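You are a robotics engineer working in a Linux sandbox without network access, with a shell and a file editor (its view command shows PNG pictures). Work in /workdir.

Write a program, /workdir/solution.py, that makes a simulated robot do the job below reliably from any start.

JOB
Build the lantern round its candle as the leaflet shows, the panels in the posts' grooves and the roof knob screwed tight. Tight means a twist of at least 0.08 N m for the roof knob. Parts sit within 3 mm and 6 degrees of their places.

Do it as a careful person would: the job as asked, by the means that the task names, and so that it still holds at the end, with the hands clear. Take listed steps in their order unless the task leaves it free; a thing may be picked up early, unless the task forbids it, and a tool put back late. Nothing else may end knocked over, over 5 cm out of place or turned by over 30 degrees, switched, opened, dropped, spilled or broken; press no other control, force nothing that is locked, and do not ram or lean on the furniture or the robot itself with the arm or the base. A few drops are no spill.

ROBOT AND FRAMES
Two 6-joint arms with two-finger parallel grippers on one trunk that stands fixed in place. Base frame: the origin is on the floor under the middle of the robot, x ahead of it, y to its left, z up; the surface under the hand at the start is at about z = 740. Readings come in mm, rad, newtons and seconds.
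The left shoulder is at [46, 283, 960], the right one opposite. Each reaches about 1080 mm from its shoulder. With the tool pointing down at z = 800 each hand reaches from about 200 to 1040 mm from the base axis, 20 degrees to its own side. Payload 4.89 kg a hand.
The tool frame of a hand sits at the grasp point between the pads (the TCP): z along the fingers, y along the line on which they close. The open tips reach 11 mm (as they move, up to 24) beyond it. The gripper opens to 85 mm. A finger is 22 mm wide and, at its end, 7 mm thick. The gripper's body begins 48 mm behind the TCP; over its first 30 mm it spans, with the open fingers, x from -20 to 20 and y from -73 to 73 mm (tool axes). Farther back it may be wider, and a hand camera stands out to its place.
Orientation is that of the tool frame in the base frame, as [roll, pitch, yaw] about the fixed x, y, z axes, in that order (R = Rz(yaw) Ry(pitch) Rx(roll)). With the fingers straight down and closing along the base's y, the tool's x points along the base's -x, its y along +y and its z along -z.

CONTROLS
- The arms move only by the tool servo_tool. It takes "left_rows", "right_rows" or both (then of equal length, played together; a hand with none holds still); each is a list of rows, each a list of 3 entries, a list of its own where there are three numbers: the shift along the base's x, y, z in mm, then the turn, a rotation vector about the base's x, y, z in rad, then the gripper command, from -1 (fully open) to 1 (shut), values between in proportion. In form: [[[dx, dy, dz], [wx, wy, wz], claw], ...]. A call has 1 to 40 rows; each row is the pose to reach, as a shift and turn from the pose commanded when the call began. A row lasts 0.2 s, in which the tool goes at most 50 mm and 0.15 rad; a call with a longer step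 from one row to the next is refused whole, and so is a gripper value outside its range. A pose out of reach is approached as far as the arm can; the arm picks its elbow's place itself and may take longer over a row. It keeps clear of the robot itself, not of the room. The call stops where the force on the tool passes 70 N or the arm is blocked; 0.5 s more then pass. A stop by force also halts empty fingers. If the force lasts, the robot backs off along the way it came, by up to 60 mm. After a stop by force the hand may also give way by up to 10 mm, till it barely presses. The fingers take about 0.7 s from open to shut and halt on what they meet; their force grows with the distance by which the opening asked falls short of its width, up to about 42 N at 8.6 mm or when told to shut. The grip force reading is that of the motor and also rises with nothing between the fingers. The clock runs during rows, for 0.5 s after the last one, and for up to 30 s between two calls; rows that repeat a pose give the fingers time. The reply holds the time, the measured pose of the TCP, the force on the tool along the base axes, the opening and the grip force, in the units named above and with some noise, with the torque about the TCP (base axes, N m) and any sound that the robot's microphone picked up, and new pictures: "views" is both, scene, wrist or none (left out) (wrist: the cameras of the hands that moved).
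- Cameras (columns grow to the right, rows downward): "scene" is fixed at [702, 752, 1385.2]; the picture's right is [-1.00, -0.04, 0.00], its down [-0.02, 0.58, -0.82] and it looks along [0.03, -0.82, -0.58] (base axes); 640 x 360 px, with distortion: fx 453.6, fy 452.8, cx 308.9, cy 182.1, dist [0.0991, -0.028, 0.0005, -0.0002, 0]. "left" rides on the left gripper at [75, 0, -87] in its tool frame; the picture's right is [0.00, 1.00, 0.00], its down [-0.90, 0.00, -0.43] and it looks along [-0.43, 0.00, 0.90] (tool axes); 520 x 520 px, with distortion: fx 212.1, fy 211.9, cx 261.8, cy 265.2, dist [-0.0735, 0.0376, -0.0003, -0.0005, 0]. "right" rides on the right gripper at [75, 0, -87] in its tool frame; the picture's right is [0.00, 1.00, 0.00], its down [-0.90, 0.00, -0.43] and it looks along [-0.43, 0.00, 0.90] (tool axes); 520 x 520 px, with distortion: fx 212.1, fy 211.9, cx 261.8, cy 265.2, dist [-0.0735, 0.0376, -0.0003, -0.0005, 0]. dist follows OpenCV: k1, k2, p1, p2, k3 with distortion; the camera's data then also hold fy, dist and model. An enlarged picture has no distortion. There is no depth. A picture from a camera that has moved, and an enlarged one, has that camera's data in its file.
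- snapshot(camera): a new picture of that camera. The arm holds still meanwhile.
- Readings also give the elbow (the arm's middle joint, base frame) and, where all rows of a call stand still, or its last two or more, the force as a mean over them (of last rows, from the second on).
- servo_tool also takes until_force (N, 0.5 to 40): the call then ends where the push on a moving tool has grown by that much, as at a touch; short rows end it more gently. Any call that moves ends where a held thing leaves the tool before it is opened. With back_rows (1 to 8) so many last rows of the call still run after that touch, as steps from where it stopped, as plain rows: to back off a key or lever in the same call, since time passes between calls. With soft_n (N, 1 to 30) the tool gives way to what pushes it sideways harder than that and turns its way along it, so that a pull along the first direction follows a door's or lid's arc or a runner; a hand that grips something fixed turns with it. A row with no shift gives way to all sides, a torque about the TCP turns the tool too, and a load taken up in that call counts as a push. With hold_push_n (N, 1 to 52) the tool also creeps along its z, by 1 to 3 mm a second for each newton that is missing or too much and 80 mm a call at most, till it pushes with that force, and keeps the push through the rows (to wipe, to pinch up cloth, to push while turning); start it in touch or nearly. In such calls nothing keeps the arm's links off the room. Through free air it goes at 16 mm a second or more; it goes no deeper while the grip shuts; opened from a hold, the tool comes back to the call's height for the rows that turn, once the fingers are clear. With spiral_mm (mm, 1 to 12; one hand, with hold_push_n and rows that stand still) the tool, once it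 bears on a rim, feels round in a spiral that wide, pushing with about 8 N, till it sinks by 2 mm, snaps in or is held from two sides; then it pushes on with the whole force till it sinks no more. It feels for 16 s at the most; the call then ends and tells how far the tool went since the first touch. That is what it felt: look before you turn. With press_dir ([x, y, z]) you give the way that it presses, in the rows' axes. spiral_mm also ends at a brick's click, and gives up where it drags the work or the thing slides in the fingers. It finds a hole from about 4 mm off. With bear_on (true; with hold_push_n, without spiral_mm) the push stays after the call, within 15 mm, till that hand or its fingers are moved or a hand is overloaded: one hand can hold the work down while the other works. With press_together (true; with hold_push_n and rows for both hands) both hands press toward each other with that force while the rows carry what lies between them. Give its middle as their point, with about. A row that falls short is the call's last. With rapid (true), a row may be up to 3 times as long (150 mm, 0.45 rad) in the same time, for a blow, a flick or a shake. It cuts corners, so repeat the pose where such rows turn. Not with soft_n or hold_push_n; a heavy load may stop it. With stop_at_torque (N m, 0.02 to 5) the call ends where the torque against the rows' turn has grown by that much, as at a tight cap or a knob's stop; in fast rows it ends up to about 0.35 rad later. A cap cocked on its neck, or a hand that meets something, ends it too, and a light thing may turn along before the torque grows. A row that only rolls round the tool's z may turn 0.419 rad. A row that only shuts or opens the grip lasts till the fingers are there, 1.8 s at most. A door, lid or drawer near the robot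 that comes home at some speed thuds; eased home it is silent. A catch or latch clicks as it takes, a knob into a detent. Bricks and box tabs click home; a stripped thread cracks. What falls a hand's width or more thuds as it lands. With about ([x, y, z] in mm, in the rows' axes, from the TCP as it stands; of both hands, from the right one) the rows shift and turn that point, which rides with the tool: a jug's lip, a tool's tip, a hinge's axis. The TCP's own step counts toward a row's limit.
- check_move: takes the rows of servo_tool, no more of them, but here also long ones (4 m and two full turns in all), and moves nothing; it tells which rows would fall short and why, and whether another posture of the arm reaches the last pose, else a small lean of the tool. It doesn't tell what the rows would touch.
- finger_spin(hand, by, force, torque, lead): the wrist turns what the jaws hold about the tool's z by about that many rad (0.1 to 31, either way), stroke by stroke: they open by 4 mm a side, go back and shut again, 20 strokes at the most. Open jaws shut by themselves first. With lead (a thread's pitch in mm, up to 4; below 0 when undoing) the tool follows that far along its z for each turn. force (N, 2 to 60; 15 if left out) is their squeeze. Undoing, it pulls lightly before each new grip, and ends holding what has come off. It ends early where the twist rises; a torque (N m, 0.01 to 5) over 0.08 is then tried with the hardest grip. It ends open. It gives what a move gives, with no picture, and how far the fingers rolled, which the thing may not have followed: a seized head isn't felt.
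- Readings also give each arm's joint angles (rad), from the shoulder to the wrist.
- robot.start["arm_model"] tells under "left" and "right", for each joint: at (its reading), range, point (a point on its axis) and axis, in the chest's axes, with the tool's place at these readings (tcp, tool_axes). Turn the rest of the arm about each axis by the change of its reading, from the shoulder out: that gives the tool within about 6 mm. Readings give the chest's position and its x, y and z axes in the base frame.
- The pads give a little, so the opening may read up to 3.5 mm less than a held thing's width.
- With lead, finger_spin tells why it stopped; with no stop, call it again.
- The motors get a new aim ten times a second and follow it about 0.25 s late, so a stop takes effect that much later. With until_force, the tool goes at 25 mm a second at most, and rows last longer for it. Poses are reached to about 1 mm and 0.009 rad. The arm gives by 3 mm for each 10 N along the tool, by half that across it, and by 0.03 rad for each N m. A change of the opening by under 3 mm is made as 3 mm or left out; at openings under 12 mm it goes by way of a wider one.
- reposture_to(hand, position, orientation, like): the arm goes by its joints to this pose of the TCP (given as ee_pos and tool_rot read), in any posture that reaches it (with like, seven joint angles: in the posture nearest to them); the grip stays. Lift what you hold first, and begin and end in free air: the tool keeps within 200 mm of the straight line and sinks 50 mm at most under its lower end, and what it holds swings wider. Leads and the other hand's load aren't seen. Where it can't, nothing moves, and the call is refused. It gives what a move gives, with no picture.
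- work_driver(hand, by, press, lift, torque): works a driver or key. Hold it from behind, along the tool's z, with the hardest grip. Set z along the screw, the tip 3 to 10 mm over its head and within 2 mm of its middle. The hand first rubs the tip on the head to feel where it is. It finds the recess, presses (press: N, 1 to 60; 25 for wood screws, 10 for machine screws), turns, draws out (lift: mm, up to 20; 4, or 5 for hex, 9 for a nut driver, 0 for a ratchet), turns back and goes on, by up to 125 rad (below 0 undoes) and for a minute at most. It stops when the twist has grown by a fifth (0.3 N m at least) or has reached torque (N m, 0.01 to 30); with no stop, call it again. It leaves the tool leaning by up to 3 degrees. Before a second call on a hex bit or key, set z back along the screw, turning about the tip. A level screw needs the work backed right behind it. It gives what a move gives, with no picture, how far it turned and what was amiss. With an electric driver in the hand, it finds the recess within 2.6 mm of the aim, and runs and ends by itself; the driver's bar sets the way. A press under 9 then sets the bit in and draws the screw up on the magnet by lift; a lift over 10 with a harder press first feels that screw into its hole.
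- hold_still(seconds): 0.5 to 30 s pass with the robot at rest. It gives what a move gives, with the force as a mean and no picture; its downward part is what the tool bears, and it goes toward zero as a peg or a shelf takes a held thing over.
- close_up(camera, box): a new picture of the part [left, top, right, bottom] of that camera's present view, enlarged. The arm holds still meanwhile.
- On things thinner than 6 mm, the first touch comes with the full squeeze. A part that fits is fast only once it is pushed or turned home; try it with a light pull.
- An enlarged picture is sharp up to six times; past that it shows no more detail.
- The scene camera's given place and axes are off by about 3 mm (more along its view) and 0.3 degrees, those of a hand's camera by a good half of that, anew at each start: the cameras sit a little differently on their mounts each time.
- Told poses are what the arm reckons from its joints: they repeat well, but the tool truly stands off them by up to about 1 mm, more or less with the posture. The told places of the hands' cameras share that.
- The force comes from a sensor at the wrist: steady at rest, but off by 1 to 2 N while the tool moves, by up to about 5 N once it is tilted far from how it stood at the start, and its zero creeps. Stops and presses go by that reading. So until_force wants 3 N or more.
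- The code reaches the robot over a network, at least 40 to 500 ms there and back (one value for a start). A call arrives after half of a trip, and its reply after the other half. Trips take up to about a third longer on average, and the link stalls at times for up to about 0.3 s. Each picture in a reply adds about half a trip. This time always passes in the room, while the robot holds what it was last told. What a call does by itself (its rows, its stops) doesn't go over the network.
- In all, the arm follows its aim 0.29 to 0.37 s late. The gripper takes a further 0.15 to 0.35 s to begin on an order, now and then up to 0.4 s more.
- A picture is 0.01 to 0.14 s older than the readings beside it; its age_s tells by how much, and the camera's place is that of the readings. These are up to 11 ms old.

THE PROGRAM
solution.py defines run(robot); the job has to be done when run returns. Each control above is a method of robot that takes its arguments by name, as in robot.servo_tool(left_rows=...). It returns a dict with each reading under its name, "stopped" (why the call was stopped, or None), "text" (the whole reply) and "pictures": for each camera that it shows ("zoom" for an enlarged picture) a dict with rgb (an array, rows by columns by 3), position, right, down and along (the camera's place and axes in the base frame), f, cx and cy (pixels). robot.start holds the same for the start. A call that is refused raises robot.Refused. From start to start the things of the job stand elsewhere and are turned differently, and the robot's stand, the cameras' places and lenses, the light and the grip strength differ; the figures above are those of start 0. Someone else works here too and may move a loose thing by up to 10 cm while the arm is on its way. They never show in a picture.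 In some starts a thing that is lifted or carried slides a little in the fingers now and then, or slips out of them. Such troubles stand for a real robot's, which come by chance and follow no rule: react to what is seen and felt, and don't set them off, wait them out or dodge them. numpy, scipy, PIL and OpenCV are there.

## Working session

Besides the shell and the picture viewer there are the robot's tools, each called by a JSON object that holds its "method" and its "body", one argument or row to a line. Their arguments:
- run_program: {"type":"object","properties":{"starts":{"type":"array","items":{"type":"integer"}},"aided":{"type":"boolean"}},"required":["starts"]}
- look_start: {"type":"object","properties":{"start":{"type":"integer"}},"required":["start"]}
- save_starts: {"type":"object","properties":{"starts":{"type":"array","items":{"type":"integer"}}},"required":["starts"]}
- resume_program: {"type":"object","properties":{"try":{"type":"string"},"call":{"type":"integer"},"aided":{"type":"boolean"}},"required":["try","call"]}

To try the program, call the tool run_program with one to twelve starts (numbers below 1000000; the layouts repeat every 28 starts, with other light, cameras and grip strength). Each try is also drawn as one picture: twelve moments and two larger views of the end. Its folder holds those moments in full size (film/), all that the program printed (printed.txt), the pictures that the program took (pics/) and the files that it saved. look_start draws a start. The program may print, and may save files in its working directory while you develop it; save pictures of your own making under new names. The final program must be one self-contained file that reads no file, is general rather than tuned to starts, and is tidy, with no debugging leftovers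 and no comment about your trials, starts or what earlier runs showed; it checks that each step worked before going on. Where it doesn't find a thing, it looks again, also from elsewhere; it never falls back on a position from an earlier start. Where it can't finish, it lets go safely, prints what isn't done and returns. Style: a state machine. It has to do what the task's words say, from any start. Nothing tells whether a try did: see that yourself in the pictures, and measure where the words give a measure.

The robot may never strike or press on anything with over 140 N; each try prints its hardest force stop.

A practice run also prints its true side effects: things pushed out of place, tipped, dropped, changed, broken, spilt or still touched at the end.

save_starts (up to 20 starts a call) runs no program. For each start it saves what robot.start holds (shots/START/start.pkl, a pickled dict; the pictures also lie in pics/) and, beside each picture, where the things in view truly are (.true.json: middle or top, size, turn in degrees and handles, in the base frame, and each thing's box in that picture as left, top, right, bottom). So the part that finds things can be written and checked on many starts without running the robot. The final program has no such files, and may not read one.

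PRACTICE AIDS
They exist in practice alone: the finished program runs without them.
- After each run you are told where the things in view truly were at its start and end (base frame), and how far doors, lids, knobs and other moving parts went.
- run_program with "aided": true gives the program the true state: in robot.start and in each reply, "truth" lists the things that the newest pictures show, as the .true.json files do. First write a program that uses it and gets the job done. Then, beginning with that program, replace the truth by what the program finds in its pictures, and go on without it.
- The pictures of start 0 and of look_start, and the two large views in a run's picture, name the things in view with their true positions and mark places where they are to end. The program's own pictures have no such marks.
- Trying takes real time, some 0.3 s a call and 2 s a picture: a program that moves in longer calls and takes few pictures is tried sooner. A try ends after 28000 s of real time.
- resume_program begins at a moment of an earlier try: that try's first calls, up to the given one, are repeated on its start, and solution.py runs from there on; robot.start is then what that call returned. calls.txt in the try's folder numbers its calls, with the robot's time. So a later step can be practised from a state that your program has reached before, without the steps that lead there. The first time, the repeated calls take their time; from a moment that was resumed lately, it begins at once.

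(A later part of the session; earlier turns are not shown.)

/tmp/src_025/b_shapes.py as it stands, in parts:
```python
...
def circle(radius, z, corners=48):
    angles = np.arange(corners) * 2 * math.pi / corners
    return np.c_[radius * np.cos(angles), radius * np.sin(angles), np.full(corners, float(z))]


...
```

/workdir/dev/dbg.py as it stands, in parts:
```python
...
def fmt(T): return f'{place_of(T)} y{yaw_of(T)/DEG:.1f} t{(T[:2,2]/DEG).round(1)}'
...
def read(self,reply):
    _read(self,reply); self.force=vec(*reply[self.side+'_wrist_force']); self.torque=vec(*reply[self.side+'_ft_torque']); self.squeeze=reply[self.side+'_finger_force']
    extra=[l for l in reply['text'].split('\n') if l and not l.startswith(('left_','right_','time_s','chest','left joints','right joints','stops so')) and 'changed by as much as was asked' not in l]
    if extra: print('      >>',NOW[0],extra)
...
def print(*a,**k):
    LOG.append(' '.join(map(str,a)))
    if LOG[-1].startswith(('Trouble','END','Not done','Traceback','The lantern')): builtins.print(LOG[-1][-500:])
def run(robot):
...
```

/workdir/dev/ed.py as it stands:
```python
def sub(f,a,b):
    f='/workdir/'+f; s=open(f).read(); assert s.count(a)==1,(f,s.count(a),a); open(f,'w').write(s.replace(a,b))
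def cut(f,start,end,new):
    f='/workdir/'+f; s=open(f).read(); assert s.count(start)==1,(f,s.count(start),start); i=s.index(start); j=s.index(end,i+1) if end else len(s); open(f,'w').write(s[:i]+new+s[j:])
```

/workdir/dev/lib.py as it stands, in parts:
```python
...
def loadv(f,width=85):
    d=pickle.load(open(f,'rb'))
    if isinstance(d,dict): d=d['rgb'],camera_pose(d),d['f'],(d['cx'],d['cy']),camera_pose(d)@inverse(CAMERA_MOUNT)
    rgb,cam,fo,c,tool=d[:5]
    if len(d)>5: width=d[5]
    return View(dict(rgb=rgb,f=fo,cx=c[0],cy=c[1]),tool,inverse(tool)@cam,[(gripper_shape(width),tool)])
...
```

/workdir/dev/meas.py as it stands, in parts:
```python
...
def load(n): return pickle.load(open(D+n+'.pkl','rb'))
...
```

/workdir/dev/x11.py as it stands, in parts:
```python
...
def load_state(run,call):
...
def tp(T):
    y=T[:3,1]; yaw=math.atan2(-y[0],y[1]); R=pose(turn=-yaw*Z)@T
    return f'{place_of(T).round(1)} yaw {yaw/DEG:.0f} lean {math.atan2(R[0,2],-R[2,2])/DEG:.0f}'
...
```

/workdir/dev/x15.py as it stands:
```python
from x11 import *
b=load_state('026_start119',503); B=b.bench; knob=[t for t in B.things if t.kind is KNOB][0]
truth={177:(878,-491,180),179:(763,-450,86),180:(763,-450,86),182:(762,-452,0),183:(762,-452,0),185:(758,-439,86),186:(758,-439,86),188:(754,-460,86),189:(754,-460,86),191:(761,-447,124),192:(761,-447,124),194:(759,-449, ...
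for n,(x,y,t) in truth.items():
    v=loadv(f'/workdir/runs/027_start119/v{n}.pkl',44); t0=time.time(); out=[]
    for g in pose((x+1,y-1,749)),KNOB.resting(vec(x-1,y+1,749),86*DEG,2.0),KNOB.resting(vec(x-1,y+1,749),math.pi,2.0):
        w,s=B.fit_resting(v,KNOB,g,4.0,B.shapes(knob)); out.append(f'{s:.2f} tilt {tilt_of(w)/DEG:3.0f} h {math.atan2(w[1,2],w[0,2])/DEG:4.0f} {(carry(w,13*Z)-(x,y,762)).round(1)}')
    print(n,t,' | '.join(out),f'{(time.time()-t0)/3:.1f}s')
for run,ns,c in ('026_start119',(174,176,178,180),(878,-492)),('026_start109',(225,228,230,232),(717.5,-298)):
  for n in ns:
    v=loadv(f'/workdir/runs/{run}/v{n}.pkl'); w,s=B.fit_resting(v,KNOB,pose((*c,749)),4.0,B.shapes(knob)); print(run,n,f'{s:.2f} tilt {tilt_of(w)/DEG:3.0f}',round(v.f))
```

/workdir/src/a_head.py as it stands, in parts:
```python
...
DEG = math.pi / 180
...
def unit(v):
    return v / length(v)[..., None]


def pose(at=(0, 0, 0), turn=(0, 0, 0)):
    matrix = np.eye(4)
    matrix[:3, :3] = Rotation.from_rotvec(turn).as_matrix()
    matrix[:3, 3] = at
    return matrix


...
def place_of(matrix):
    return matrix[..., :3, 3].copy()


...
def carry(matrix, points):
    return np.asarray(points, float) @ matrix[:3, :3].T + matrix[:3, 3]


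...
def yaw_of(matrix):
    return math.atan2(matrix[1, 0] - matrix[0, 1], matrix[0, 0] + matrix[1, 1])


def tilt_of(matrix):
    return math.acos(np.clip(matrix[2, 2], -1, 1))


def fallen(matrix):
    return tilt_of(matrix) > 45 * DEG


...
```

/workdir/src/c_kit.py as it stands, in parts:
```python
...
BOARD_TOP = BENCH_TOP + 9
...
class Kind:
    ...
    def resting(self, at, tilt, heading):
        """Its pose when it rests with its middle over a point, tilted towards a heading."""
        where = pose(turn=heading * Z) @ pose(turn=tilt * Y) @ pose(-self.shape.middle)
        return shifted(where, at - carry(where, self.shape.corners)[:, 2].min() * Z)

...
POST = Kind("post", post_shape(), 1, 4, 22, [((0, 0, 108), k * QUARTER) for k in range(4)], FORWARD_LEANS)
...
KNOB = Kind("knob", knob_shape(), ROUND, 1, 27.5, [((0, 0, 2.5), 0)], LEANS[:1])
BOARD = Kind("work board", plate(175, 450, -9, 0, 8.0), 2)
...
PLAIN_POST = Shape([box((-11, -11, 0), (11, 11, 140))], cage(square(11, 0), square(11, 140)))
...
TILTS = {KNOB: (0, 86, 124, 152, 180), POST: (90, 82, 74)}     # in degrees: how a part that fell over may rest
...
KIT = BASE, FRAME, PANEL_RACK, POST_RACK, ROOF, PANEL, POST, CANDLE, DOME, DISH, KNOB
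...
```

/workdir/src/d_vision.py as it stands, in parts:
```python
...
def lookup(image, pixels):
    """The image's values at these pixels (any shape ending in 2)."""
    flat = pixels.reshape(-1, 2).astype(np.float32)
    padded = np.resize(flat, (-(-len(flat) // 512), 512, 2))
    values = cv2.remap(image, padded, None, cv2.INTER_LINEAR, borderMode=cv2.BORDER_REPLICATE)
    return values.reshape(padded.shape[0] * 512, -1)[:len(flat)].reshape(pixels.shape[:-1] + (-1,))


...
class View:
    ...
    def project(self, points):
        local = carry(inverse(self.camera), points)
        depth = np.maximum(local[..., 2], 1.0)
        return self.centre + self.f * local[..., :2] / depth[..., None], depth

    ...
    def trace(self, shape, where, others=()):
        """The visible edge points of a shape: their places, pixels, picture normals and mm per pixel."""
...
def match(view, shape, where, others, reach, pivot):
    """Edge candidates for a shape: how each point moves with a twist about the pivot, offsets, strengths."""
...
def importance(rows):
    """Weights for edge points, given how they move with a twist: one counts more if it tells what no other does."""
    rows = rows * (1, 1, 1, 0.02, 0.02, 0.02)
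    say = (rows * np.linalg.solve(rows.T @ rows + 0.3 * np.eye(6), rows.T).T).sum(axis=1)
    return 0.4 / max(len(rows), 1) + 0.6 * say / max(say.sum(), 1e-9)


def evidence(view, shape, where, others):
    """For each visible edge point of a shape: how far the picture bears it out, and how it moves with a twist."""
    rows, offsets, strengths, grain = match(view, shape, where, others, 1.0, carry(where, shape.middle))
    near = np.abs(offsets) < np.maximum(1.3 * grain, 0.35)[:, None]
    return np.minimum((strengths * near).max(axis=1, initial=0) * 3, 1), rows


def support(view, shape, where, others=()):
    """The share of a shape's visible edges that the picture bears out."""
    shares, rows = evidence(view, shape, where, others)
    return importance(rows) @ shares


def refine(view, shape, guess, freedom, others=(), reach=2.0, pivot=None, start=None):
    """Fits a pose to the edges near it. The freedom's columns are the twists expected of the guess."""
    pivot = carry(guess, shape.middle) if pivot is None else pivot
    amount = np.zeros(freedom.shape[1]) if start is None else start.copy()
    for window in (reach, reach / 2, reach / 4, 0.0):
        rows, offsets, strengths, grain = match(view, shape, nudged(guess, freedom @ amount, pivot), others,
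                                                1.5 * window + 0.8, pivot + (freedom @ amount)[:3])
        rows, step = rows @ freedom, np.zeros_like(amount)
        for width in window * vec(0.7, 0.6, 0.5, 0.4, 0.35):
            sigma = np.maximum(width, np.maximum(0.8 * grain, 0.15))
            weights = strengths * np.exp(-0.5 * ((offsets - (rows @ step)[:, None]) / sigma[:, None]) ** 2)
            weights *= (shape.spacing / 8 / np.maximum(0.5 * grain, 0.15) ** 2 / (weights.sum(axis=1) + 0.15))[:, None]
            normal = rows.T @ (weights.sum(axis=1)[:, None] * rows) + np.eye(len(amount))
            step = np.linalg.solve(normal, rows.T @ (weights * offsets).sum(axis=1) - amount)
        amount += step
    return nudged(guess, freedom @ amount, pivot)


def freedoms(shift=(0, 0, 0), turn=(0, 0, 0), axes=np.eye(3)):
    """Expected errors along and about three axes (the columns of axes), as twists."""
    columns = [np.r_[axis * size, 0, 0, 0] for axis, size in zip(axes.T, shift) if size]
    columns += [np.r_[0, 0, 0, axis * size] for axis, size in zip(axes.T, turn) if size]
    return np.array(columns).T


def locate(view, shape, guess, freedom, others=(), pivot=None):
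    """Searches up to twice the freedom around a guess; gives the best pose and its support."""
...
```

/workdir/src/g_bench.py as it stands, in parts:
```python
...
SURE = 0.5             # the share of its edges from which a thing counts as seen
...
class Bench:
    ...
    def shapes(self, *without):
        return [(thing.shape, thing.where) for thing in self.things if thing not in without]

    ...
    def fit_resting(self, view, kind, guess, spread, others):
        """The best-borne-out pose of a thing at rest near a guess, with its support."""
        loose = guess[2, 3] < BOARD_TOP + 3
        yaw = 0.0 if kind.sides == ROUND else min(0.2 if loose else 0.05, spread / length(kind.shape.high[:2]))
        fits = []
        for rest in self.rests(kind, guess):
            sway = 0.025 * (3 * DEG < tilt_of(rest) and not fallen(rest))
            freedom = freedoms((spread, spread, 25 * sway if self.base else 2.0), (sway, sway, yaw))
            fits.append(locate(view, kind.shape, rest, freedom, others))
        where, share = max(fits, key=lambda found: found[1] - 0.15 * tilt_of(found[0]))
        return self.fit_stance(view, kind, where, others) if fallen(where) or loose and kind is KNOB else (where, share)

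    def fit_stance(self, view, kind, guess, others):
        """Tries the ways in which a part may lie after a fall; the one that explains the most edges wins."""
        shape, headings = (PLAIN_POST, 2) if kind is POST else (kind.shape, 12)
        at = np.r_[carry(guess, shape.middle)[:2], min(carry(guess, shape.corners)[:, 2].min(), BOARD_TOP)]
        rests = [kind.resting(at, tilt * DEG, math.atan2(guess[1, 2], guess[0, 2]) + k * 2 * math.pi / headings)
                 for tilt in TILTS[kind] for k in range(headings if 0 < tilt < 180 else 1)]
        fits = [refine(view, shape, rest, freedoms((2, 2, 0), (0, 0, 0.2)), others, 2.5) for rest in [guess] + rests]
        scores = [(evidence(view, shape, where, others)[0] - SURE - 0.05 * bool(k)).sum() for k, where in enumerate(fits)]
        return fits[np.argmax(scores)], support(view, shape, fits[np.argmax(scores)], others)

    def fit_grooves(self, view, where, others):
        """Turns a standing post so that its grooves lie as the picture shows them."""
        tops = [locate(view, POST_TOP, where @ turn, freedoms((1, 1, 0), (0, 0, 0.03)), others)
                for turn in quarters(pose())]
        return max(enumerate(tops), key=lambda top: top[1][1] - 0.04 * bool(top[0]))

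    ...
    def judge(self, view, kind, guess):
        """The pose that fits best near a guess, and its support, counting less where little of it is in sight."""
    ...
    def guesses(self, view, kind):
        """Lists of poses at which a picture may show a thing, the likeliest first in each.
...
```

```bash
cd /workdir/dev; python3 - <<'E'
from ed import *
cut('src/g_bench.py','        where, share = max(fits, key=lambda found: found[1] - 0.15','    def fit_grooves','''        where, share = max(fits, key=lambda found: found[1] - 0.15 * tilt_of(found[0]))
        if fallen(where) or self.wary and loose and kind is KNOB:
            return self.fit_stance(view, kind, where, others)
        return where, share

    def fit_stance(self, view, kind, guess, others):
        """Tries the ways in which a part may lie after a fall; the one that explains the most edges wins."""
        shape, headings = (PLAIN_POST, 2) if kind is POST else (kind.shape, 12)
        at = np.r_[carry(guess, shape.middle)[:2], min(carry(guess, shape.corners)[:, 2].min(), BOARD_TOP)]
        rests = [kind.resting(at, tilt * DEG, math.atan2(guess[1, 2], guess[0, 2]) + k * 2 * math.pi / headings)
                 for tilt in TILTS[kind] for k in range(headings if 0 < tilt < 180 else 1)]
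        fits = [refine(view, shape, rest, freedoms((2, 2, 0), (0, 0, 0.2)), others, 2.5) for rest in [guess] + rests]
        bars = [SURE] + [SURE + 0.1] * len(rests)
        where = fits[np.argmax([(evidence(view, shape, at, others)[0] - bar).sum() for at, bar in zip(fits, bars)])]
        return where, support(view, shape, where, others)

''')
E
sed -i 's/knob=\[t for t in B.things if t.kind is KNOB\]\[0\]$/knob=[t for t in B.things if t.kind is KNOB][0]; B.wary=True/' x15.py
cat > x17.py <<'E'
from x11 import *
import re
from multiprocessing import Pool
def job(run):
    L=open(run+'/log.txt').read().split('\n'); out=[]; seen=set()
    S=pickle.load(open(run+'/snaps.pkl','rb')); b=load_state(os.path.basename(run),max(S)); B=b.bench; B.wary=True
    kinds={k.name:k for k in KIT+(BOARD,)}
    for l in L:
        m=re.match(r'    v(\d+) knob (\S+) n(\d).* at \[(.*?)\]',l)
        if not m or m[1] in seen: continue
        p=np.array(m[4].split(),float)
        if abs(p[2]-749)>.5 or float(m[2])<.6: continue
        seen.add(m[1]); f=f'{run}/v{m[1]}.pkl'; d=pickle.load(open(f,'rb')); v=loadv(f)
        others=[(kinds[n].shape,w) for n,w in d[6] if n!='knob']
        w,s=B.fit_resting(v,KNOB,pose(p),3.0,others); out.append(f'v{m[1]}(f{v.f:.0f}):{s:.2f}'+(f' FALLEN{tilt_of(w)/DEG:.0f}' if fallen(w) else ''))
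    return run[-8:]+' '+' '.join(out)
runs=sorted(glob.glob('/workdir/runs/02[356]*'))
with Pool(4) as p:
    for r in p.imap(job,runs): print(r,flush=True)
E
nproc; python3 x15.py | cut -c1-170; python3 x17.py
```

```text
2
177 180 0.98 tilt 180 h    2 [-1.3 -1.1  0. ] | 0.99 tilt 180 h  116 [-1.4 -1.1  0. ] | 0.99 tilt 180 h  114 [-1.4 -1.1  0. ] 2.0s
179 86 0.91 tilt  86 h -123 [-0.5 -0.4  1. ] | 0.89 tilt  86 h -122 [-0.4 -0.4  1. ] | 0.91 tilt  86 h -122 [-0.4 -0.4  1. ] 2.0s
180 86 1.00 tilt  86 h -122 [-0.3 -0.9  1. ] | 1.00 tilt  86 h -122 [-0.4 -0.9  1. ] | 1.00 tilt  86 h -122 [-0.4 -0.9  1. ] 1.7s
182 0 1.00 tilt   0 h    0 [ 0.3 -0.1  0. ] | 1.00 tilt   0 h    0 [ 0.3 -0.1  0. ] | 1.00 tilt   0 h    0 [ 0.3 -0.1  0. ] 1.5s
183 0 0.87 tilt   0 h    0 [0.4 0.2 0. ] | 0.82 tilt  86 h -125 [-1.5 -2.7  1. ] | 0.82 tilt  86 h -125 [-1.5 -2.7  1. ] 1.6s
185 86 0.88 tilt  86 h   70 [ 0.1 -0.3  1. ] | 0.89 tilt  86 h   70 [ 0.1 -0.3  1. ] | 0.89 tilt  86 h   70 [ 0.1 -0.3  1. ] 1.7s
186 86 0.98 tilt  86 h   70 [-0.2 -0.6  1. ] | 0.98 tilt  86 h   71 [-0.2 -0.6  1. ] | 0.98 tilt  86 h   71 [-0.2 -0.6  1. ] 2.0s
188 86 0.92 tilt  86 h   67 [-0.7 -0.2  1. ] | 0.90 tilt  86 h   66 [-0.7 -0.2  1. ] | 0.90 tilt  86 h   66 [-0.7 -0.2  1. ] 1.5s
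189 86 0.99 tilt  86 h   66 [-0.7 -0.4  1. ] | 0.77 tilt  86 h -114 [-1.7 -2.7  1. ] | 0.99 tilt  86 h   66 [-0.7 -0.5  1. ] 1.5s
191 124 0.89 tilt 124 h   65 [-0.5 -0.5  1. ] | 0.89 tilt 124 h   65 [-0.5 -0.5  1. ] | 0.89 tilt 124 h   65 [-0.5 -0.5  1. ] 1.4s
192 124 0.93 tilt 124 h   65 [-0.9 -1.1  1. ] | 0.92 tilt 124 h   65 [-0.9 -1.1  1. ] | 0.93 tilt 124 h   65 [-0.9 -1.1  1. ] 1.5s
194 152 0.86 tilt 152 h   65 [-0.  -0.8  0.4] | 0.86 tilt 152 h   65 [-0.  -0.8  0.4] | 0.86 tilt 152 h   65 [-0.  -0.8  0.4] 1.8s
195 152 0.92 tilt 152 h   65 [ 0.2 -1.1  0.4] | 0.92 tilt 152 h   65 [ 0.2 -1.1  0.4] | 0.92 tilt 152 h   65 [ 0.2 -1.1  0.4] 1.9s
197 180 0.94 tilt 180 h    1 [-0.5 -0.2  0. ] | 0.95 tilt 180 h  113 [-0.5 -0.2  0. ] | 0.95 tilt 180 h  113 [-0.5 -0.2  0. ] 1.3s
198 180 0.98 tilt 180 h   -1 [-0.6 -0.3  0. ] | 0.97 tilt 180 h  113 [-0.6 -0.3  0. ] | 0.98 tilt 180 h  116 [-0.6 -0.3  0. ] 1.7s
200 152 0.92 tilt 152 h -118 [-0.1 -1.2  0.4] | 0.92 tilt 152 h -118 [-0.1 -1.2  0.4] | 0.92 tilt 152 h -118 [-0.1 -1.2  0.4] 2.4s
026_start119 174 0.88 tilt  86 473
026_start119 176 0.94 tilt 180 1247
026_start119 178 0.95 tilt 180 1254
026_start119 180 0.93 tilt 180 1257
026_start109 225 0.86 tilt 180 475
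026_start109 228 0.99 tilt 180 1199
026_start109 230 0.98 tilt 180 1251
026_start109 232 0.89 tilt 180 1258
_start84 v011(f323):0.82 FALLEN124 v023(f326):0.96 FALLEN86 v028(f1215):0.91 FALLEN86 v161(f1254):0.88 FALLEN86 v163(f1257):0.81 FALLEN86
_start85 v023(f324):0.93 FALLEN86 v028(f1215):0.95 v040(f1223):1.00 v155(f1270):0.92 v157(f1257):0.81 FALLEN152
_start86 v023(f330):0.95 FALLEN86 v028(f1212):0.96 v202(f1254):0.90 v204(f1258):0.97
_start87 v024(f326):0.92 FALLEN86 v029(f1216):0.88 FALLEN86 v155(f1254):0.92 v157(f1258):0.97
_start88 v011(f326):0.82 FALLEN124 v024(f325):0.86 FALLEN86 v029(f1209):1.00 v155(f1254):0.85 FALLEN86 v157(f1257):0.98
_start89 v011(f327):0.79 FALLEN124 v024(f325):0.93 FALLEN86 v029(f1203):0.90 FALLEN86 v166(f1242):0.93 v172(f1232):0.95 v178(f1232):0.95 v203(f1211):0.88 v218(f1254):0.90 v220(f1257):0.98
_start90 v011(f329):0.81 FALLEN124 v024(f326):1.00 FALLEN86 v029(f1252):0.94 FALLEN86 v172(f1256):1.00 v174(f1257):1.00
_start91 v011(f322):0.72 FALLEN124 v025(f322):0.97 FALLEN86 v029(f1211):0.85 FALLEN86 v162(f1256):0.98 v164(f1258):0.93
_start92 v011(f327):0.69 FALLEN86 v023(f324):0.97 FALLEN86 v028(f1228):0.99 v154(f1254):0.97 v156(f1257):0.93
_start93 v011(f327):0.86 FALLEN124 v024(f324):0.87 FALLEN86 v029(f1212):1.00 v033(f1243):0.86 v077(f1201):0.94 FALLEN86 v156(f1222):0.95 v171(f1256):0.84 FALLEN86 v173(f1272):0.99
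_start94 v011(f324):0.90 FALLEN124 v023(f326):0.98 FALLEN86 v028(f1227):1.00 v154(f1256):0.97 v156(f1257):0.98
_start95 v011(f326):0.89 FALLEN124 v024(f323):0.99 FALLEN86 v029(f1236):0.92 FALLEN86 v155(f1254):0.99 v157(f1257):0.95
start108 v011(f325):0.84 FALLEN124 v023(f326):0.91 FALLEN86 v028(f1206):1.00 v152(f1212):0.97 v159(f1254):0.92 v161(f1257):0.93
start109 v011(f327):0.76 FALLEN124 v023(f327):0.97 FALLEN86 v028(f1194):1.00 v221(f1256):0.90 v223(f1258):0.97 v225(f475):0.82 FALLEN180 v228(f1199):0.99 FALLEN180 v230(f1251):0.98 FALLEN180 v232(f1258):0.90 FALLEN180 v288(f1200):0.88 FALLEN180 v290(f1266):0.97 FALLEN180 v294(f1214):1.00 FALLEN180 v296(f1251):0.97 FALLEN180 v300(f1200):1.00 FALLEN180 v302(f1251):0.97 FALLEN180 v306(f1200):1.00 FALLEN180 v308(f1251):0.97 FALLEN180 v312(f1200):1.00 FALLEN180 v314(f1251):0.98 FALLEN180
start110 v024(f324):0.93 FALLEN86 v029(f1203):0.96 v156(f1270):0.92 v158(f1258):0.94
start111 v011(f326):0.88 FALLEN124 v024(f328):0.93 FALLEN86 v029(f1223):1.00
start112 v011(f330):0.77 FALLEN86 v023(f326):0.92 FALLEN86 v028(f1215):0.86 FALLEN86 v178(f1254):0.92 v180(f1257):0.96
start113 v023(f322):0.99 FALLEN86 v028(f1210):1.00 v154(f1254):0.86 FALLEN86 v156(f1258):0.98
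start114 v011(f325):0.70 FALLEN124 v024(f324):0.98 FALLEN86 v029(f1212):1.00 v166(f1254):0.85 FALLEN86 v168(f1258):0.99
start115 v011(f325):0.78 FALLEN124 v025(f324):0.98 FALLEN86 v030(f1207):0.90 FALLEN86 v198(f1254):0.94 v200(f1257):0.83 FALLEN124
start116 v011(f326):0.83 FALLEN124 v024(f324):0.88 FALLEN86 v029(f1222):1.00 v149(f1224):0.94 v156(f1254):0.84 FALLEN86 v158(f1257):0.97
start117 v023(f327):0.90 FALLEN86 v028(f1209):1.00 v155(f1254):0.85 FALLEN86 v157(f1257):0.80 FALLEN180
start118 v011(f325):0.90 FALLEN124 v024(f323):0.99 FALLEN86 v029(f1252):0.96 FALLEN86 v155(f1254):1.00 v157(f1257):1.00
start119 v011(f322):0.78 FALLEN124 v024(f325):0.96 FALLEN86 v028(f1210):0.80 v168(f1254):0.97 v170(f1257):0.94 v174(f473):0.88 FALLEN86 v176(f1247):0.94 FALLEN180 v178(f1254):0.95 FALLEN180 v180(f1257):0.93 FALLEN180 v236(f1251):0.91 FALLEN180 v238(f1256):0.92 FALLEN180 v240(f1257):0.96 FALLEN180 v296(f1251):0.92 FALLEN180 v298(f1254):0.96 FALLEN180 v300(f1257):0.91 FALLEN180 v356(f1251):0.91 FALLEN180 v358(f1254):0.95 FALLEN180 v360(f1257):0.94 FALLEN180
start120 v011(f322):0.87 FALLEN124 v024(f324):0.98 FALLEN86 v029(f1228):0.99 v159(f1256):1.00 v161(f1272):0.95
```

```bash
cd /workdir/dev; python3 - <<'E'
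from ed import *
cut('src/d_vision.py','def evidence(view','def refine(','''def support(view, shape, where, others=()):
    """The share of a shape's visible edges that the picture bears out."""
    rows, offsets, strengths, grain = match(view, shape, where, others, 1.0, carry(where, shape.middle))
    near = np.abs(offsets) < np.maximum(1.3 * grain, 0.35)[:, None]
    return importance(rows) @ np.minimum((strengths * near).max(axis=1, initial=0) * 3, 1)


def bore_shows(view, where):
    """Above zero if the picture is dark where a knob at this pose turns its bore to the camera, below if it is not."""
    if unit(place_of(where - view.camera)) @ where[:3, 2] < 0.25:
        return 0.0
    bore, face = (lookup(view.image, view.project(carry(where, circle(radius, 0, 12)))[0]).mean(axis=1)
                  for radius in (1.3, 5.7))
    return 2 * (1 - bore.mean() / face.min()) - 0.15


''')
cut('src/g_bench.py','        """Tries the ways in which a part may lie','    def fit_grooves','''        """Tries the ways in which a part may rest after a fall; the guess is kept unless another is plainly better."""
        shape, headings = (PLAIN_POST, 2) if kind is POST else (kind.shape, 12)
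        at = np.r_[carry(guess, shape.middle)[:2], min(carry(guess, shape.corners)[:, 2].min(), BOARD_TOP)]
        rests = [kind.resting(at, tilt * DEG, math.atan2(guess[1, 2], guess[0, 2]) + k * 2 * math.pi / headings)
                 for tilt in TILTS[kind] for k in range(headings if 0 < tilt < 180 else 1)]
        fits = []
        for rest in [guess] + rests:
            where = refine(view, shape, rest, freedoms((2, 2, 0), (0, 0, 0.2)), others, 2.5)
            share, bore = support(view, shape, where, others), bore_shows(view, where) if kind is KNOB else 0.0
            fits.append((share + bore + (0.15 if rest is guess else 0.05 * (not fallen(rest))), where, share))
        return max(fits, key=lambda found: found[0])[1:]

''')
E
python3 x15.py | cut -c1-170; python3 x17.py
```

```text
177 180 0.98 tilt 180 h    2 [-1.3 -1.1  0. ] | 0.99 tilt 180 h  116 [-1.4 -1.1  0. ] | 0.99 tilt 180 h  114 [-1.4 -1.1  0. ] 1.7s
179 86 0.91 tilt  86 h -123 [-0.5 -0.4  1. ] | 0.89 tilt  86 h -122 [-0.4 -0.4  1. ] | 0.91 tilt  86 h -122 [-0.4 -0.4  1. ] 1.7s
180 86 1.00 tilt  86 h -122 [-0.3 -0.9  1. ] | 1.00 tilt  86 h -122 [-0.4 -0.9  1. ] | 1.00 tilt  86 h -122 [-0.4 -0.9  1. ] 2.0s
182 0 1.00 tilt   0 h    0 [ 0.3 -0.1  0. ] | 1.00 tilt   0 h    0 [ 0.3 -0.1  0. ] | 1.00 tilt   0 h    0 [ 0.3 -0.1  0. ] 2.0s
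183 0 0.87 tilt   0 h    0 [0.4 0.2 0. ] | 0.84 tilt   0 h    0 [0.4 0.3 0. ] | 0.78 tilt   0 h    0 [ 0.2 -0.1  0. ] 2.0s
185 86 0.88 tilt  86 h   70 [ 0.1 -0.3  1. ] | 0.89 tilt  86 h   70 [ 0.1 -0.3  1. ] | 0.89 tilt  86 h   70 [ 0.1 -0.3  1. ] 2.0s
186 86 0.98 tilt  86 h   70 [-0.2 -0.6  1. ] | 0.98 tilt  86 h   71 [-0.2 -0.6  1. ] | 0.98 tilt  86 h   71 [-0.2 -0.6  1. ] 2.1s
188 86 0.92 tilt  86 h   67 [-0.7 -0.2  1. ] | 0.90 tilt  86 h   66 [-0.7 -0.2  1. ] | 0.90 tilt  86 h   66 [-0.7 -0.2  1. ] 1.6s
189 86 0.99 tilt  86 h   66 [-0.7 -0.4  1. ] | 0.77 tilt  86 h -114 [-1.7 -2.7  1. ] | 0.99 tilt  86 h   66 [-0.7 -0.5  1. ] 1.5s
191 124 0.89 tilt 124 h   65 [-0.5 -0.5  1. ] | 0.89 tilt 124 h   65 [-0.5 -0.5  1. ] | 0.89 tilt 124 h   65 [-0.5 -0.5  1. ] 1.7s
192 124 0.93 tilt 124 h   65 [-0.9 -1.1  1. ] | 0.92 tilt 124 h   65 [-0.9 -1.1  1. ] | 0.93 tilt 124 h   65 [-0.9 -1.1  1. ] 1.4s
194 152 0.86 tilt 152 h   65 [-0.  -0.8  0.4] | 0.86 tilt 152 h   65 [-0.  -0.8  0.4] | 0.86 tilt 152 h   65 [-0.  -0.8  0.4] 1.7s
195 152 0.92 tilt 152 h   65 [ 0.2 -1.1  0.4] | 0.92 tilt 152 h   65 [ 0.2 -1.1  0.4] | 0.92 tilt 152 h   65 [ 0.2 -1.1  0.4] 1.8s
197 180 0.94 tilt 180 h    1 [-0.5 -0.2  0. ] | 0.95 tilt 180 h  113 [-0.5 -0.2  0. ] | 0.95 tilt 180 h  113 [-0.5 -0.2  0. ] 2.1s
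198 180 0.98 tilt 180 h   -1 [-0.6 -0.3  0. ] | 0.97 tilt 180 h  113 [-0.6 -0.3  0. ] | 0.98 tilt 180 h  116 [-0.6 -0.3  0. ] 1.6s
200 152 0.92 tilt 152 h -118 [-0.1 -1.2  0.4] | 0.92 tilt 152 h -118 [-0.1 -1.2  0.4] | 0.92 tilt 152 h -118 [-0.1 -1.2  0.4] 1.4s
026_start119 174 0.74 tilt 180 473
026_start119 176 0.94 tilt 180 1247
026_start119 178 0.95 tilt 180 1254
026_start119 180 0.93 tilt 180 1257
026_start109 225 0.86 tilt 180 475
026_start109 228 0.99 tilt 180 1199
026_start109 230 0.98 tilt 180 1251
026_start109 232 0.89 tilt 180 1258
_start84 v011(f323):0.82 FALLEN124 v023(f326):0.95 v028(f1215):0.96 v161(f1254):0.97 v163(f1257):0.98
_start85 v023(f324):0.97 v028(f1215):0.95 v040(f1223):1.00 v155(f1270):0.92 v157(f1257):0.94
_start86 v023(f330):1.00 v028(f1212):0.96 v202(f1254):0.90 v204(f1258):0.97
_start87 v024(f326):1.00 v029(f1216):1.00 v155(f1254):0.92 v157(f1258):0.97
_start88 v011(f326):0.74 v024(f325):1.00 v029(f1209):1.00 v155(f1254):0.90 v157(f1257):0.98
_start89 v011(f327):0.67 v024(f325):0.94 v029(f1203):0.97 v166(f1242):0.93 v172(f1232):0.95 v178(f1232):0.95 v203(f1211):0.88 v218(f1254):0.90 v220(f1257):0.98
_start90 v011(f329):0.68 v024(f326):1.00 v029(f1252):1.00 v172(f1256):1.00 v174(f1257):1.00
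_start91 v011(f322):0.65 v025(f322):1.00 v029(f1211):0.92 v162(f1256):0.98 v164(f1258):0.93
_start92 v011(f327):0.72 FALLEN86 v023(f324):1.00 v028(f1228):0.99 v154(f1254):0.97 v156(f1257):0.93
_start93 v011(f327):0.73 v024(f324):1.00 v029(f1212):1.00 v033(f1243):0.86 v077(f1201):0.95 v156(f1222):0.95 v171(f1256):0.87 v173(f1272):0.99
_start94 v011(f324):0.78 v023(f326):1.00 v028(f1227):1.00 v154(f1256):0.97 v156(f1257):0.98
_start95 v011(f326):0.89 FALLEN124 v024(f323):1.00 v029(f1236):1.00 v155(f1254):0.99 v157(f1257):0.95
start108 v011(f325):0.70 v023(f326):1.00 v028(f1206):1.00 v152(f1212):0.97 v159(f1254):0.92 v161(f1257):0.93
start109 v011(f327):0.65 v023(f327):1.00 v028(f1194):1.00 v221(f1256):0.90 v223(f1258):0.97 v225(f475):0.82 FALLEN180 v228(f1199):0.99 FALLEN180 v230(f1251):0.98 FALLEN180 v232(f1258):0.90 FALLEN180 v288(f1200):0.88 FALLEN180 v290(f1266):0.97 FALLEN180 v294(f1214):1.00 FALLEN180 v296(f1251):0.97 FALLEN180 v300(f1200):1.00 FALLEN180 v302(f1251):0.97 FALLEN180 v306(f1200):1.00 FALLEN180 v308(f1251):0.97 FALLEN180 v312(f1200):1.00 FALLEN180 v314(f1251):0.98 FALLEN180
start110 v024(f324):1.00 v029(f1203):0.96 v156(f1270):0.92 v158(f1258):0.94
start111 v011(f326):0.75 v024(f328):1.00 v029(f1223):1.00
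start112 v011(f330):0.70 v023(f326):0.92 v028(f1215):0.95 v178(f1254):0.92 v180(f1257):0.96
start113 v023(f322):1.00 v028(f1210):1.00 v154(f1254):0.92 v156(f1258):0.98
start114 v011(f325):0.70 FALLEN124 v024(f324):0.95 v029(f1212):1.00 v166(f1254):0.90 v168(f1258):0.99
start115 v011(f325):0.68 v025(f324):1.00 v030(f1207):1.00 v198(f1254):0.94 v200(f1257):0.97
start116 v011(f326):0.69 v024(f324):1.00 v029(f1222):1.00 v149(f1224):0.94 v156(f1254):0.89 v158(f1257):0.97
start117 v023(f327):1.00 v028(f1209):1.00 v155(f1254):0.94 v157(f1257):0.97
start118 v011(f325):0.78 v024(f323):1.00 v029(f1252):1.00 v155(f1254):1.00 v157(f1257):1.00
start119 v011(f322):0.78 FALLEN124 v024(f325):1.00 v028(f1210):0.80 v168(f1254):0.97 v170(f1257):0.94 v174(f473):0.74 FALLEN180 v176(f1247):0.94 FALLEN180 v178(f1254):0.95 FALLEN180 v180(f1257):0.93 FALLEN180 v236(f1251):0.91 FALLEN180 v238(f1256):0.92 FALLEN180 v240(f1257):0.96 FALLEN180 v296(f1251):0.92 FALLEN180 v298(f1254):0.96 FALLEN180 v300(f1257):0.91 FALLEN180 v356(f1251):0.91 FALLEN180 v358(f1254):0.95 FALLEN180 v360(f1257):0.94 FALLEN180
start120 v011(f322):0.87 FALLEN124 v024(f324):1.00 v029(f1228):0.99 v159(f1256):1.00 v161(f1272):0.95
```

```bash
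cd /workdir/dev; grep -n "^\[\|Trouble\|=====" ../runs/026_start111/log.txt | sed -n 18,45p; grep -n "^\[\|Trouble\|=====" ../runs/026_start109/log.txt | sed -n 18,40p; cat > x18.py <<'E'
from x11 import *
def test(run,call,views,width=39):
    b=load_state(run,call); B=b.bench
    print([(t.kind.name,place_of(t.where).round()) for t in B.lost])
    if B.base in B.lost: B.lost.remove(B.base)
    for n in views:
        v=loadv(f'/workdir/runs/{run}/v{n:03d}.pkl'); t0=time.time(); print('view',n,tp(v.tool),round(v.f))
        for k,gs in enumerate(B.guesses(v,POST)):
            vacant=itertools.islice((g for g in gs if B.vacant(POST,g)),5)
            r=sorted((B.judge(v,POST,g) for g in vacant),key=lambda f:-f[1])[:3]
            print('  ',k,' | '.join(f'{s:.2f} {place_of(w).round()} y{yaw_of(w)/DEG:.0f} t{tilt_of(w)/DEG:.0f}' for w,s in r),f'{time.time()-t0:.0f}s',flush=True)
if __name__=='__main__': test('026_start111',113,(51,53,63,69,89,101))
E
python3 x18.py
```

```text
164:[84 t159 r423] bring
169:[87 t165 r431] enter
176:[91 t172 r445] lower
178:[92 t174 r449] release
181:[95 t178 r456] choose
182:[95 t178 r456] choose
183:==================== post left [915.4  95.5 886.6] yaw 0 lean 10 -> [832.5  -5.3 894.6] yaw -90 lean 10
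184:[96 t183 r460] view_seat
187:[98 t186 r466] sight
193:[101 t191 r476] pick
203:[109 t205 r497] bring
205:Trouble: the post has left the fingers
206:[111 t210 r504] recover
207:[111 t210 r504] release
208:[113 t214 r507] survey
641:[181 t350 r798] choose
642:==================== post left [849.6  95.3 886.6] yaw -0 lean 10 -> [830.4  -7.4 894.6] yaw -0 lean 10
643:[182 t361 r800] view_seat
645:[185 t367 r805] sight
652:[189 t369 r813] survey
1019:[247 t493 r1064] choose
1020:==================== post left [849.3  95.2 886.6] yaw -0 lean 10 -> [830.8  -8.5 894.6] yaw -0 lean 10
1021:[248 t498 r1068] view_seat
1024:[250 t502 r1075] sight
1030:[253 t504 r1081] pick
1039:[261 t519 r1096] bring
1044:[264 t527 r1107] sound
1053:[269 t537 r1125] enter
180:[83 t164 r413] bring
187:[86 t171 r425] enter
194:[90 t179 r437] lower
196:[91 t181 r440] release
199:[94 t185 r446] choose
200:[94 t185 r446] choose
201:==================== post right [850.3  -4.4 886.6] yaw 90 lean 10 -> [ 831.1 -222.4  894.6] yaw 0 lean 10
202:[94 t185 r447] view_seat
205:[97 t189 r454] sight
222:[103 t193 r476] pick
232:[111 t210 r494] bring
234:Trouble: the post has left the fingers
235:[113 t215 r501] recover
236:[113 t215 r501] release
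237:[115 t219 r505] survey
715:[185 t375 r853] choose
716:==================== post right [850.9  59.4 887.4] yaw 90 lean 20 -> [ 832.8 -217.8  895.4] yaw -90 lean 20
717:[185 t375 r854] view_seat
720:[188 t388 r861] sight
727:[192 t394 r871] pick
737:[200 t408 r885] bring
745:[204 t426 r923] sound
756:[209 t436 r941] enter
[('base', array([775., -66., 749.])), ('post rack', array([885., 128., 749.])), ('post', array([852., 161., 753.])), ('post', array([852.,  96., 753.])), ('post', array([917., 162., 753.])), ('post', array([866.,  30., 749.]))]
view 51 [ 799.9  -65.5 1084.2] yaw -0 lean -0 475
   0 0.49 [816.  44. 749.] y0 t0 | 0.42 [706.  26. 749.] y2 t0 | 0.36 [878.  33. 749.] y-38 t0 5s
   1 0.69 [858. 102. 749.] y-26 t0 | 0.69 [858. 102. 749.] y-26 t0 | 0.55 [862. 116. 749.] y-112 t0 16s
   2 0.58 [ 797. -190.  760.] y180 t90 | 0.56 [837.  79. 760.] y51 t90 | 0.47 [814.  53. 760.] y50 t90 26s
view 53 [ 829.4  128.8 1082.7] yaw -0 lean 12 380
   0 0.53 [955.  28. 749.] y-115 t0 | 0.51 [821. 157. 749.] y9 t0 | 0.41 [718.  37. 749.] y-89 t0 5s
   1 0.93 [853.  95. 749.] y180 t0 | 0.64 [854.  90. 749.] y66 t0 | 0.63 [869.  59. 749.] y-26 t0 17s
   2 0.58 [811.  20. 760.] y90 t90 | 0.54 [854.  32. 760.] y-180 t90 | 0.47 [834.  32. 760.] y-180 t90 26s
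view 63 [ 827.9   30.2 1082.7] yaw -0 lean 12 380
   0 0.93 [920. 163. 749.] y1 t0 | 0.56 [956.  -1. 749.] y-14 t0 | 0.48 [ 946. -149.  749.] y-0 t0 5s
   1 0.44 [891.  52. 749.] y-7 t0 | 0.43 [870. 101. 749.] y116 t0 | 0.42 [860. 100. 749.] y-40 t0 17s
   2 0.56 [805.  46. 760.] y90 t90 | 0.48 [854.  31. 760.] y177 t90 | 0.45 [810.  16. 760.] y90 t90 26s
view 69 [ 799.   171.3 1085.5] yaw -0 lean 0 325
   0 0.96 [920. 161. 749.] y0 t0 | 0.62 [858. 115. 749.] y172 t0 | 0.50 [757. 238. 749.] y-94 t0 5s
   1 0.61 [870.  86. 749.] y58 t0 | 0.60 [860.  89. 749.] y-73 t0 | 0.56 [867.  65. 749.] y49 t0 17s
   2 0.67 [605.  68. 760.] y90 t90 | 0.66 [605.  45. 760.] y90 t90 | 0.61 [605. -38. 760.] y90 t90 26s
view 89 [ 814.9   93.3 1018.6] yaw -60 lean 0 370
   0 0.57 [831. 163. 749.] y-1 t0 | 0.55 [871. 121. 749.] y1 t0 | 0.47 [811.  52. 749.] y-86 t0 4s
   1 0.89 [883.  50. 749.] y-132 t0 | 0.57 [878. 137. 749.] y-178 t0 | 0.56 [865.  93. 749.] y-30 t0 14s
   2 0.62 [812.  92. 760.] y90 t90 | 0.50 [813.  24. 760.] y91 t90 | 0.47 [796.  37. 760.] y180 t90 21s
view 101 [ 825.    94.1 1018.1] yaw -0 lean 10 207
   0 0.58 [776. 213. 749.] y-13 t0 | 0.58 [720.  31. 749.] y0 t0 | 0.57 [936.  24. 749.] y156 t0 4s
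   1 0.74 [858.  95. 749.] y-0 t0 | 0.60 [891.  51. 749.] y-11 t0 | 0.58 [880.  78. 749.] y-1 t0 15s
   2 0.72 [ 796. -163.  760.] y-179 t90 | 0.64 [ 800. -163.  760.] y-180 t90 | 0.50 [842.  30. 760.] y180 t90 23s
```

```bash
cd /workdir/dev; python3 - <<'E'
from ed import *
sub('dev/x18.py','    if B.base in B.lost: B.lost.remove(B.base)\n','    B.lost=[t for t in B.lost if t is b.part]\n')
sub('dev/x18.py',"test('026_start111',113,(51,53,63,69,89,101))","test(sys.argv[1],int(sys.argv[2]),list(map(int,sys.argv[3:])))")
E
python3 - <<'E'
import pickle,glob
for r,a,b in ('026_start109',50,100),('026_start111',50,105):
    print(r,[(n,round(pickle.load(open(f'/workdir/runs/{r}/v{n:03d}.pkl','rb'))[2])) for n in range(a,b) if pickle.load(open(f'/workdir/runs/{r}/v{n:03d}.pkl','rb'))[2]<500])
E
grep -n "top 0.9\|top 0.8" ../runs/026_start109/log.txt | awk -F: '$1>237 && $1<715' | cut -c1-150 | tail -8; python3 x18.py 026_start111 113 51 53 63 69 89 101
```

```text
026_start109 [(53, 475), (59, 377), (65, 324), (71, 325), (74, 373), (76, 372), (77, 360), (81, 361), (82, 333), (88, 369), (92, 364), (97, 364)]
026_start111 [(51, 475), (53, 380), (63, 380), (69, 325), (73, 326), (77, 371), (80, 370), (82, 360), (86, 360), (89, 370), (95, 369), (101, 207), (103, 379)]
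251:    v057 top 0.97 n3 d[ 0.55 -0.41  0.  ] r[ 0.   0.  -2.5] at [917.63  -1.68 753.  ] y-89.7 t[0. 0.]
252:    v057 top 0.81 n3 d[ 0.55 -0.4   0.  ] r[ 0.   0.  -2.5] at [917.62  -1.67 753.  ] y0.3 t[0. 0.]
293:    v061 top 0.96 n3 d[-2.8  -1.65  0.  ] r[ 0.   0.  -0.6] at [850.92  63.52 753.  ] y-90.1 t[0. 0.]
294:    v061 top 0.81 n3 d[-2.73 -1.62  0.  ] r[ 0.   0.  -0.3] at [850.98  63.56 753.  ] y0.2 t[0. 0.]
297:    v062 top 0.81 n3 d[-0.04 -0.16  0.  ] r[ 0.   0.  -0.7] at [916.66  63.3  753.  ] y90.2 t[0. 0.]
299:    v062 top 0.81 n3 d[-0.04 -0.21  0.  ] r[ 0.   0.  -0.7] at [916.66  63.25 753.  ] y-89.8 t[0. 0.]
[('base', array([775., -66., 749.])), ('post rack', array([885., 128., 749.])), ('post', array([852., 161., 753.])), ('post', array([852.,  96., 753.])), ('post', array([917., 162., 753.])), ('post', array([866.,  30., 749.]))]
view 51 [ 799.9  -65.5 1084.2] yaw -0 lean -0 475
   0 0.49 [816.  44. 749.] y0 t0 | 0.42 [706.  26. 749.] y2 t0 | 0.36 [878.  33. 749.] y-38 t0 6s
   1 0.40 [878.  34. 749.] y51 t0 | 0.39 [863.  52. 749.] y38 t0 | 0.35 [905.  66. 749.] y11 t0 20s
   2 0.58 [ 797. -190.  760.] y180 t90 | 0.43 [792.  32. 760.] y180 t90 | 0.39 [756.  32. 760.] y180 t90 29s
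view 53 [ 829.4  128.8 1082.7] yaw -0 lean 12 380
   0 0.53 [955.  28. 749.] y-115 t0 | 0.51 [821. 157. 749.] y10 t0 | 0.41 [718.  37. 749.] y-89 t0 4s
   1 0.64 [869.  59. 749.] y-26 t0 | 0.47 [884.  51. 749.] y-27 t0 | 0.42 [812. 132. 749.] y3 t0 16s
   2 0.58 [811.  20. 760.] y90 t90 | 0.54 [854.  32. 760.] y-180 t90 | 0.47 [834.  32. 760.] y-180 t90 24s
view 63 [ 827.9   30.2 1082.7] yaw -0 lean 12 380
   0 0.56 [956.  -1. 749.] y-14 t0 | 0.48 [ 946. -149.  749.] y-0 t0 | 0.47 [740. 137. 749.] y-90 t0 4s
   1 0.57 [956.  -1. 749.] y-14 t0 | 0.54 [876.  28. 749.] y3 t0 | 0.46 [876.  51. 749.] y-176 t0 18s
   2 0.56 [805.  46. 760.] y90 t90 | 0.48 [854.  31. 760.] y177 t90 | 0.45 [810.  16. 760.] y90 t90 29s
view 69 [ 799.   171.3 1085.5] yaw -0 lean 0 325
   0 0.50 [757. 238. 749.] y-94 t0 | 0.46 [821. 168. 749.] y-3 t0 | 0.45 [759. 227. 749.] y98 t0 6s
   1 0.86 [883.  50. 749.] y-130 t0 | 0.47 [899.  38. 749.] y-33 t0 | 0.47 [879.  24. 749.] y-42 t0 20s
   2 0.67 [605.  68. 760.] y90 t90 | 0.66 [605.  45. 760.] y90 t90 | 0.61 [605. -38. 760.] y90 t90 31s
view 89 [ 814.9   93.3 1018.6] yaw -60 lean 0 370
   0 0.47 [811.  52. 749.] y-86 t0 | 0.46 [781. 217. 749.] y1 t0 | 0.42 [871. 220. 749.] y2 t0 5s
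   1 0.53 [938. -25. 749.] y-17 t0 | 0.41 [804. 107. 749.] y0 t0 | 0.40 [864.  36. 749.] y-51 t0 18s
   2 0.62 [812.  92. 760.] y90 t90 | 0.50 [813.  24. 760.] y91 t90 | 0.47 [796.  37. 760.] y180 t90 28s
view 101 [ 825.    94.1 1018.1] yaw -0 lean 10 207
   0 0.58 [776. 213. 749.] y-13 t0 | 0.58 [720.  31. 749.] y0 t0 | 0.57 [936.  24. 749.] y156 t0 6s
   1 0.72 [866.  57. 749.] y-101 t0 | 0.68 [967.  -1. 749.] y93 t0 | 0.68 [812.  92. 749.] y3 t0 19s
   2 0.72 [ 796. -163.  760.] y-179 t90 | 0.64 [ 800. -163.  760.] y-180 t90 | 0.50 [842.  30. 760.] y180 t90 30s
```

```bash
cd /workdir/dev; python3 - <<'E'
from x11 import *
b=load_state('026_start111',113); B=b.bench
ims=[]
W=pose((883,50,749),-131*DEG*Z)
for n in (51,53,63,69,89,101):
    v=loadv(f'/workdir/runs/026_start111/v{n:03d}.pkl'); others=B.shapes(b.part)
    w,s=locate(v,PLAIN_POST,W,freedoms((2,2,0),(0,0,.1)),others)
    print(n,s,fmt(w),len(v.trace(PLAIN_POST,w,others)[0]),B.judge(v,POST,w)[1], fmt(B.judge(v,POST,w)[0]))
    k=3;im=cv2.resize(v.rgb.astype('u1'),None,fx=k,fy=k,interpolation=cv2.INTER_CUBIC)
    for u,vv in v.trace(PLAIN_POST,w,others)[1][::3]: cv2.circle(im,(int(k*u+1),int(k*vv+1)),1,(0,255,0),-1)
    c=(k*v.project(carry(w,70*Z))[0]).astype(int); im=cv2.copyMakeBorder(im,200,200,200,200,0); ims.append(im[c[1]:c[1]+400,c[0]:c[0]+400])
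cv2.imwrite('/workdir/pics/m1.png',np.vstack([np.hstack(ims[:3]),np.hstack(ims[3:])])[...,::-1])
E
```

```text
51 0.845141470624487 [883.22  51.44 749.  ] yaw -130.41 tilt [0. 0.] 167 0.7908336529472912 [883.08  51.34 749.  ] yaw -129.57 tilt [0. 0.]
53 0.7663454451871748 [882.69  49.91 749.  ] yaw -125.67 tilt [0. 0.] 170 0.6665090705303646 [882.72  49.91 749.  ] yaw -127.53 tilt [0. 0.]
63 0.883198131319662 [882.83  49.56 749.  ] yaw -131.53 tilt [0. 0.] 169 0.9277023286280593 [882.85  49.85 749.  ] yaw -129.80 tilt [0. 0.]
69 0.8507748501062982 [883.    50.05 749.  ] yaw -130.41 tilt [0. 0.] 148 0.8275323622181479 [882.61  49.75 749.  ] yaw -130.28 tilt [0. 0.]
89 0.9889807925047615 [883.25  50.07 749.  ] yaw -132.00 tilt [0. 0.] 87 0.893192093351894 [883.31  50.46 749.  ] yaw -131.08 tilt [0. 0.]
101 0.8984644878912857 [883.01  50.17 749.  ] yaw -121.45 tilt [0. 0.] 170 0.9308323948672172 [882.37  49.97 749.  ] yaw -125.17 tilt [0. 0.]
```

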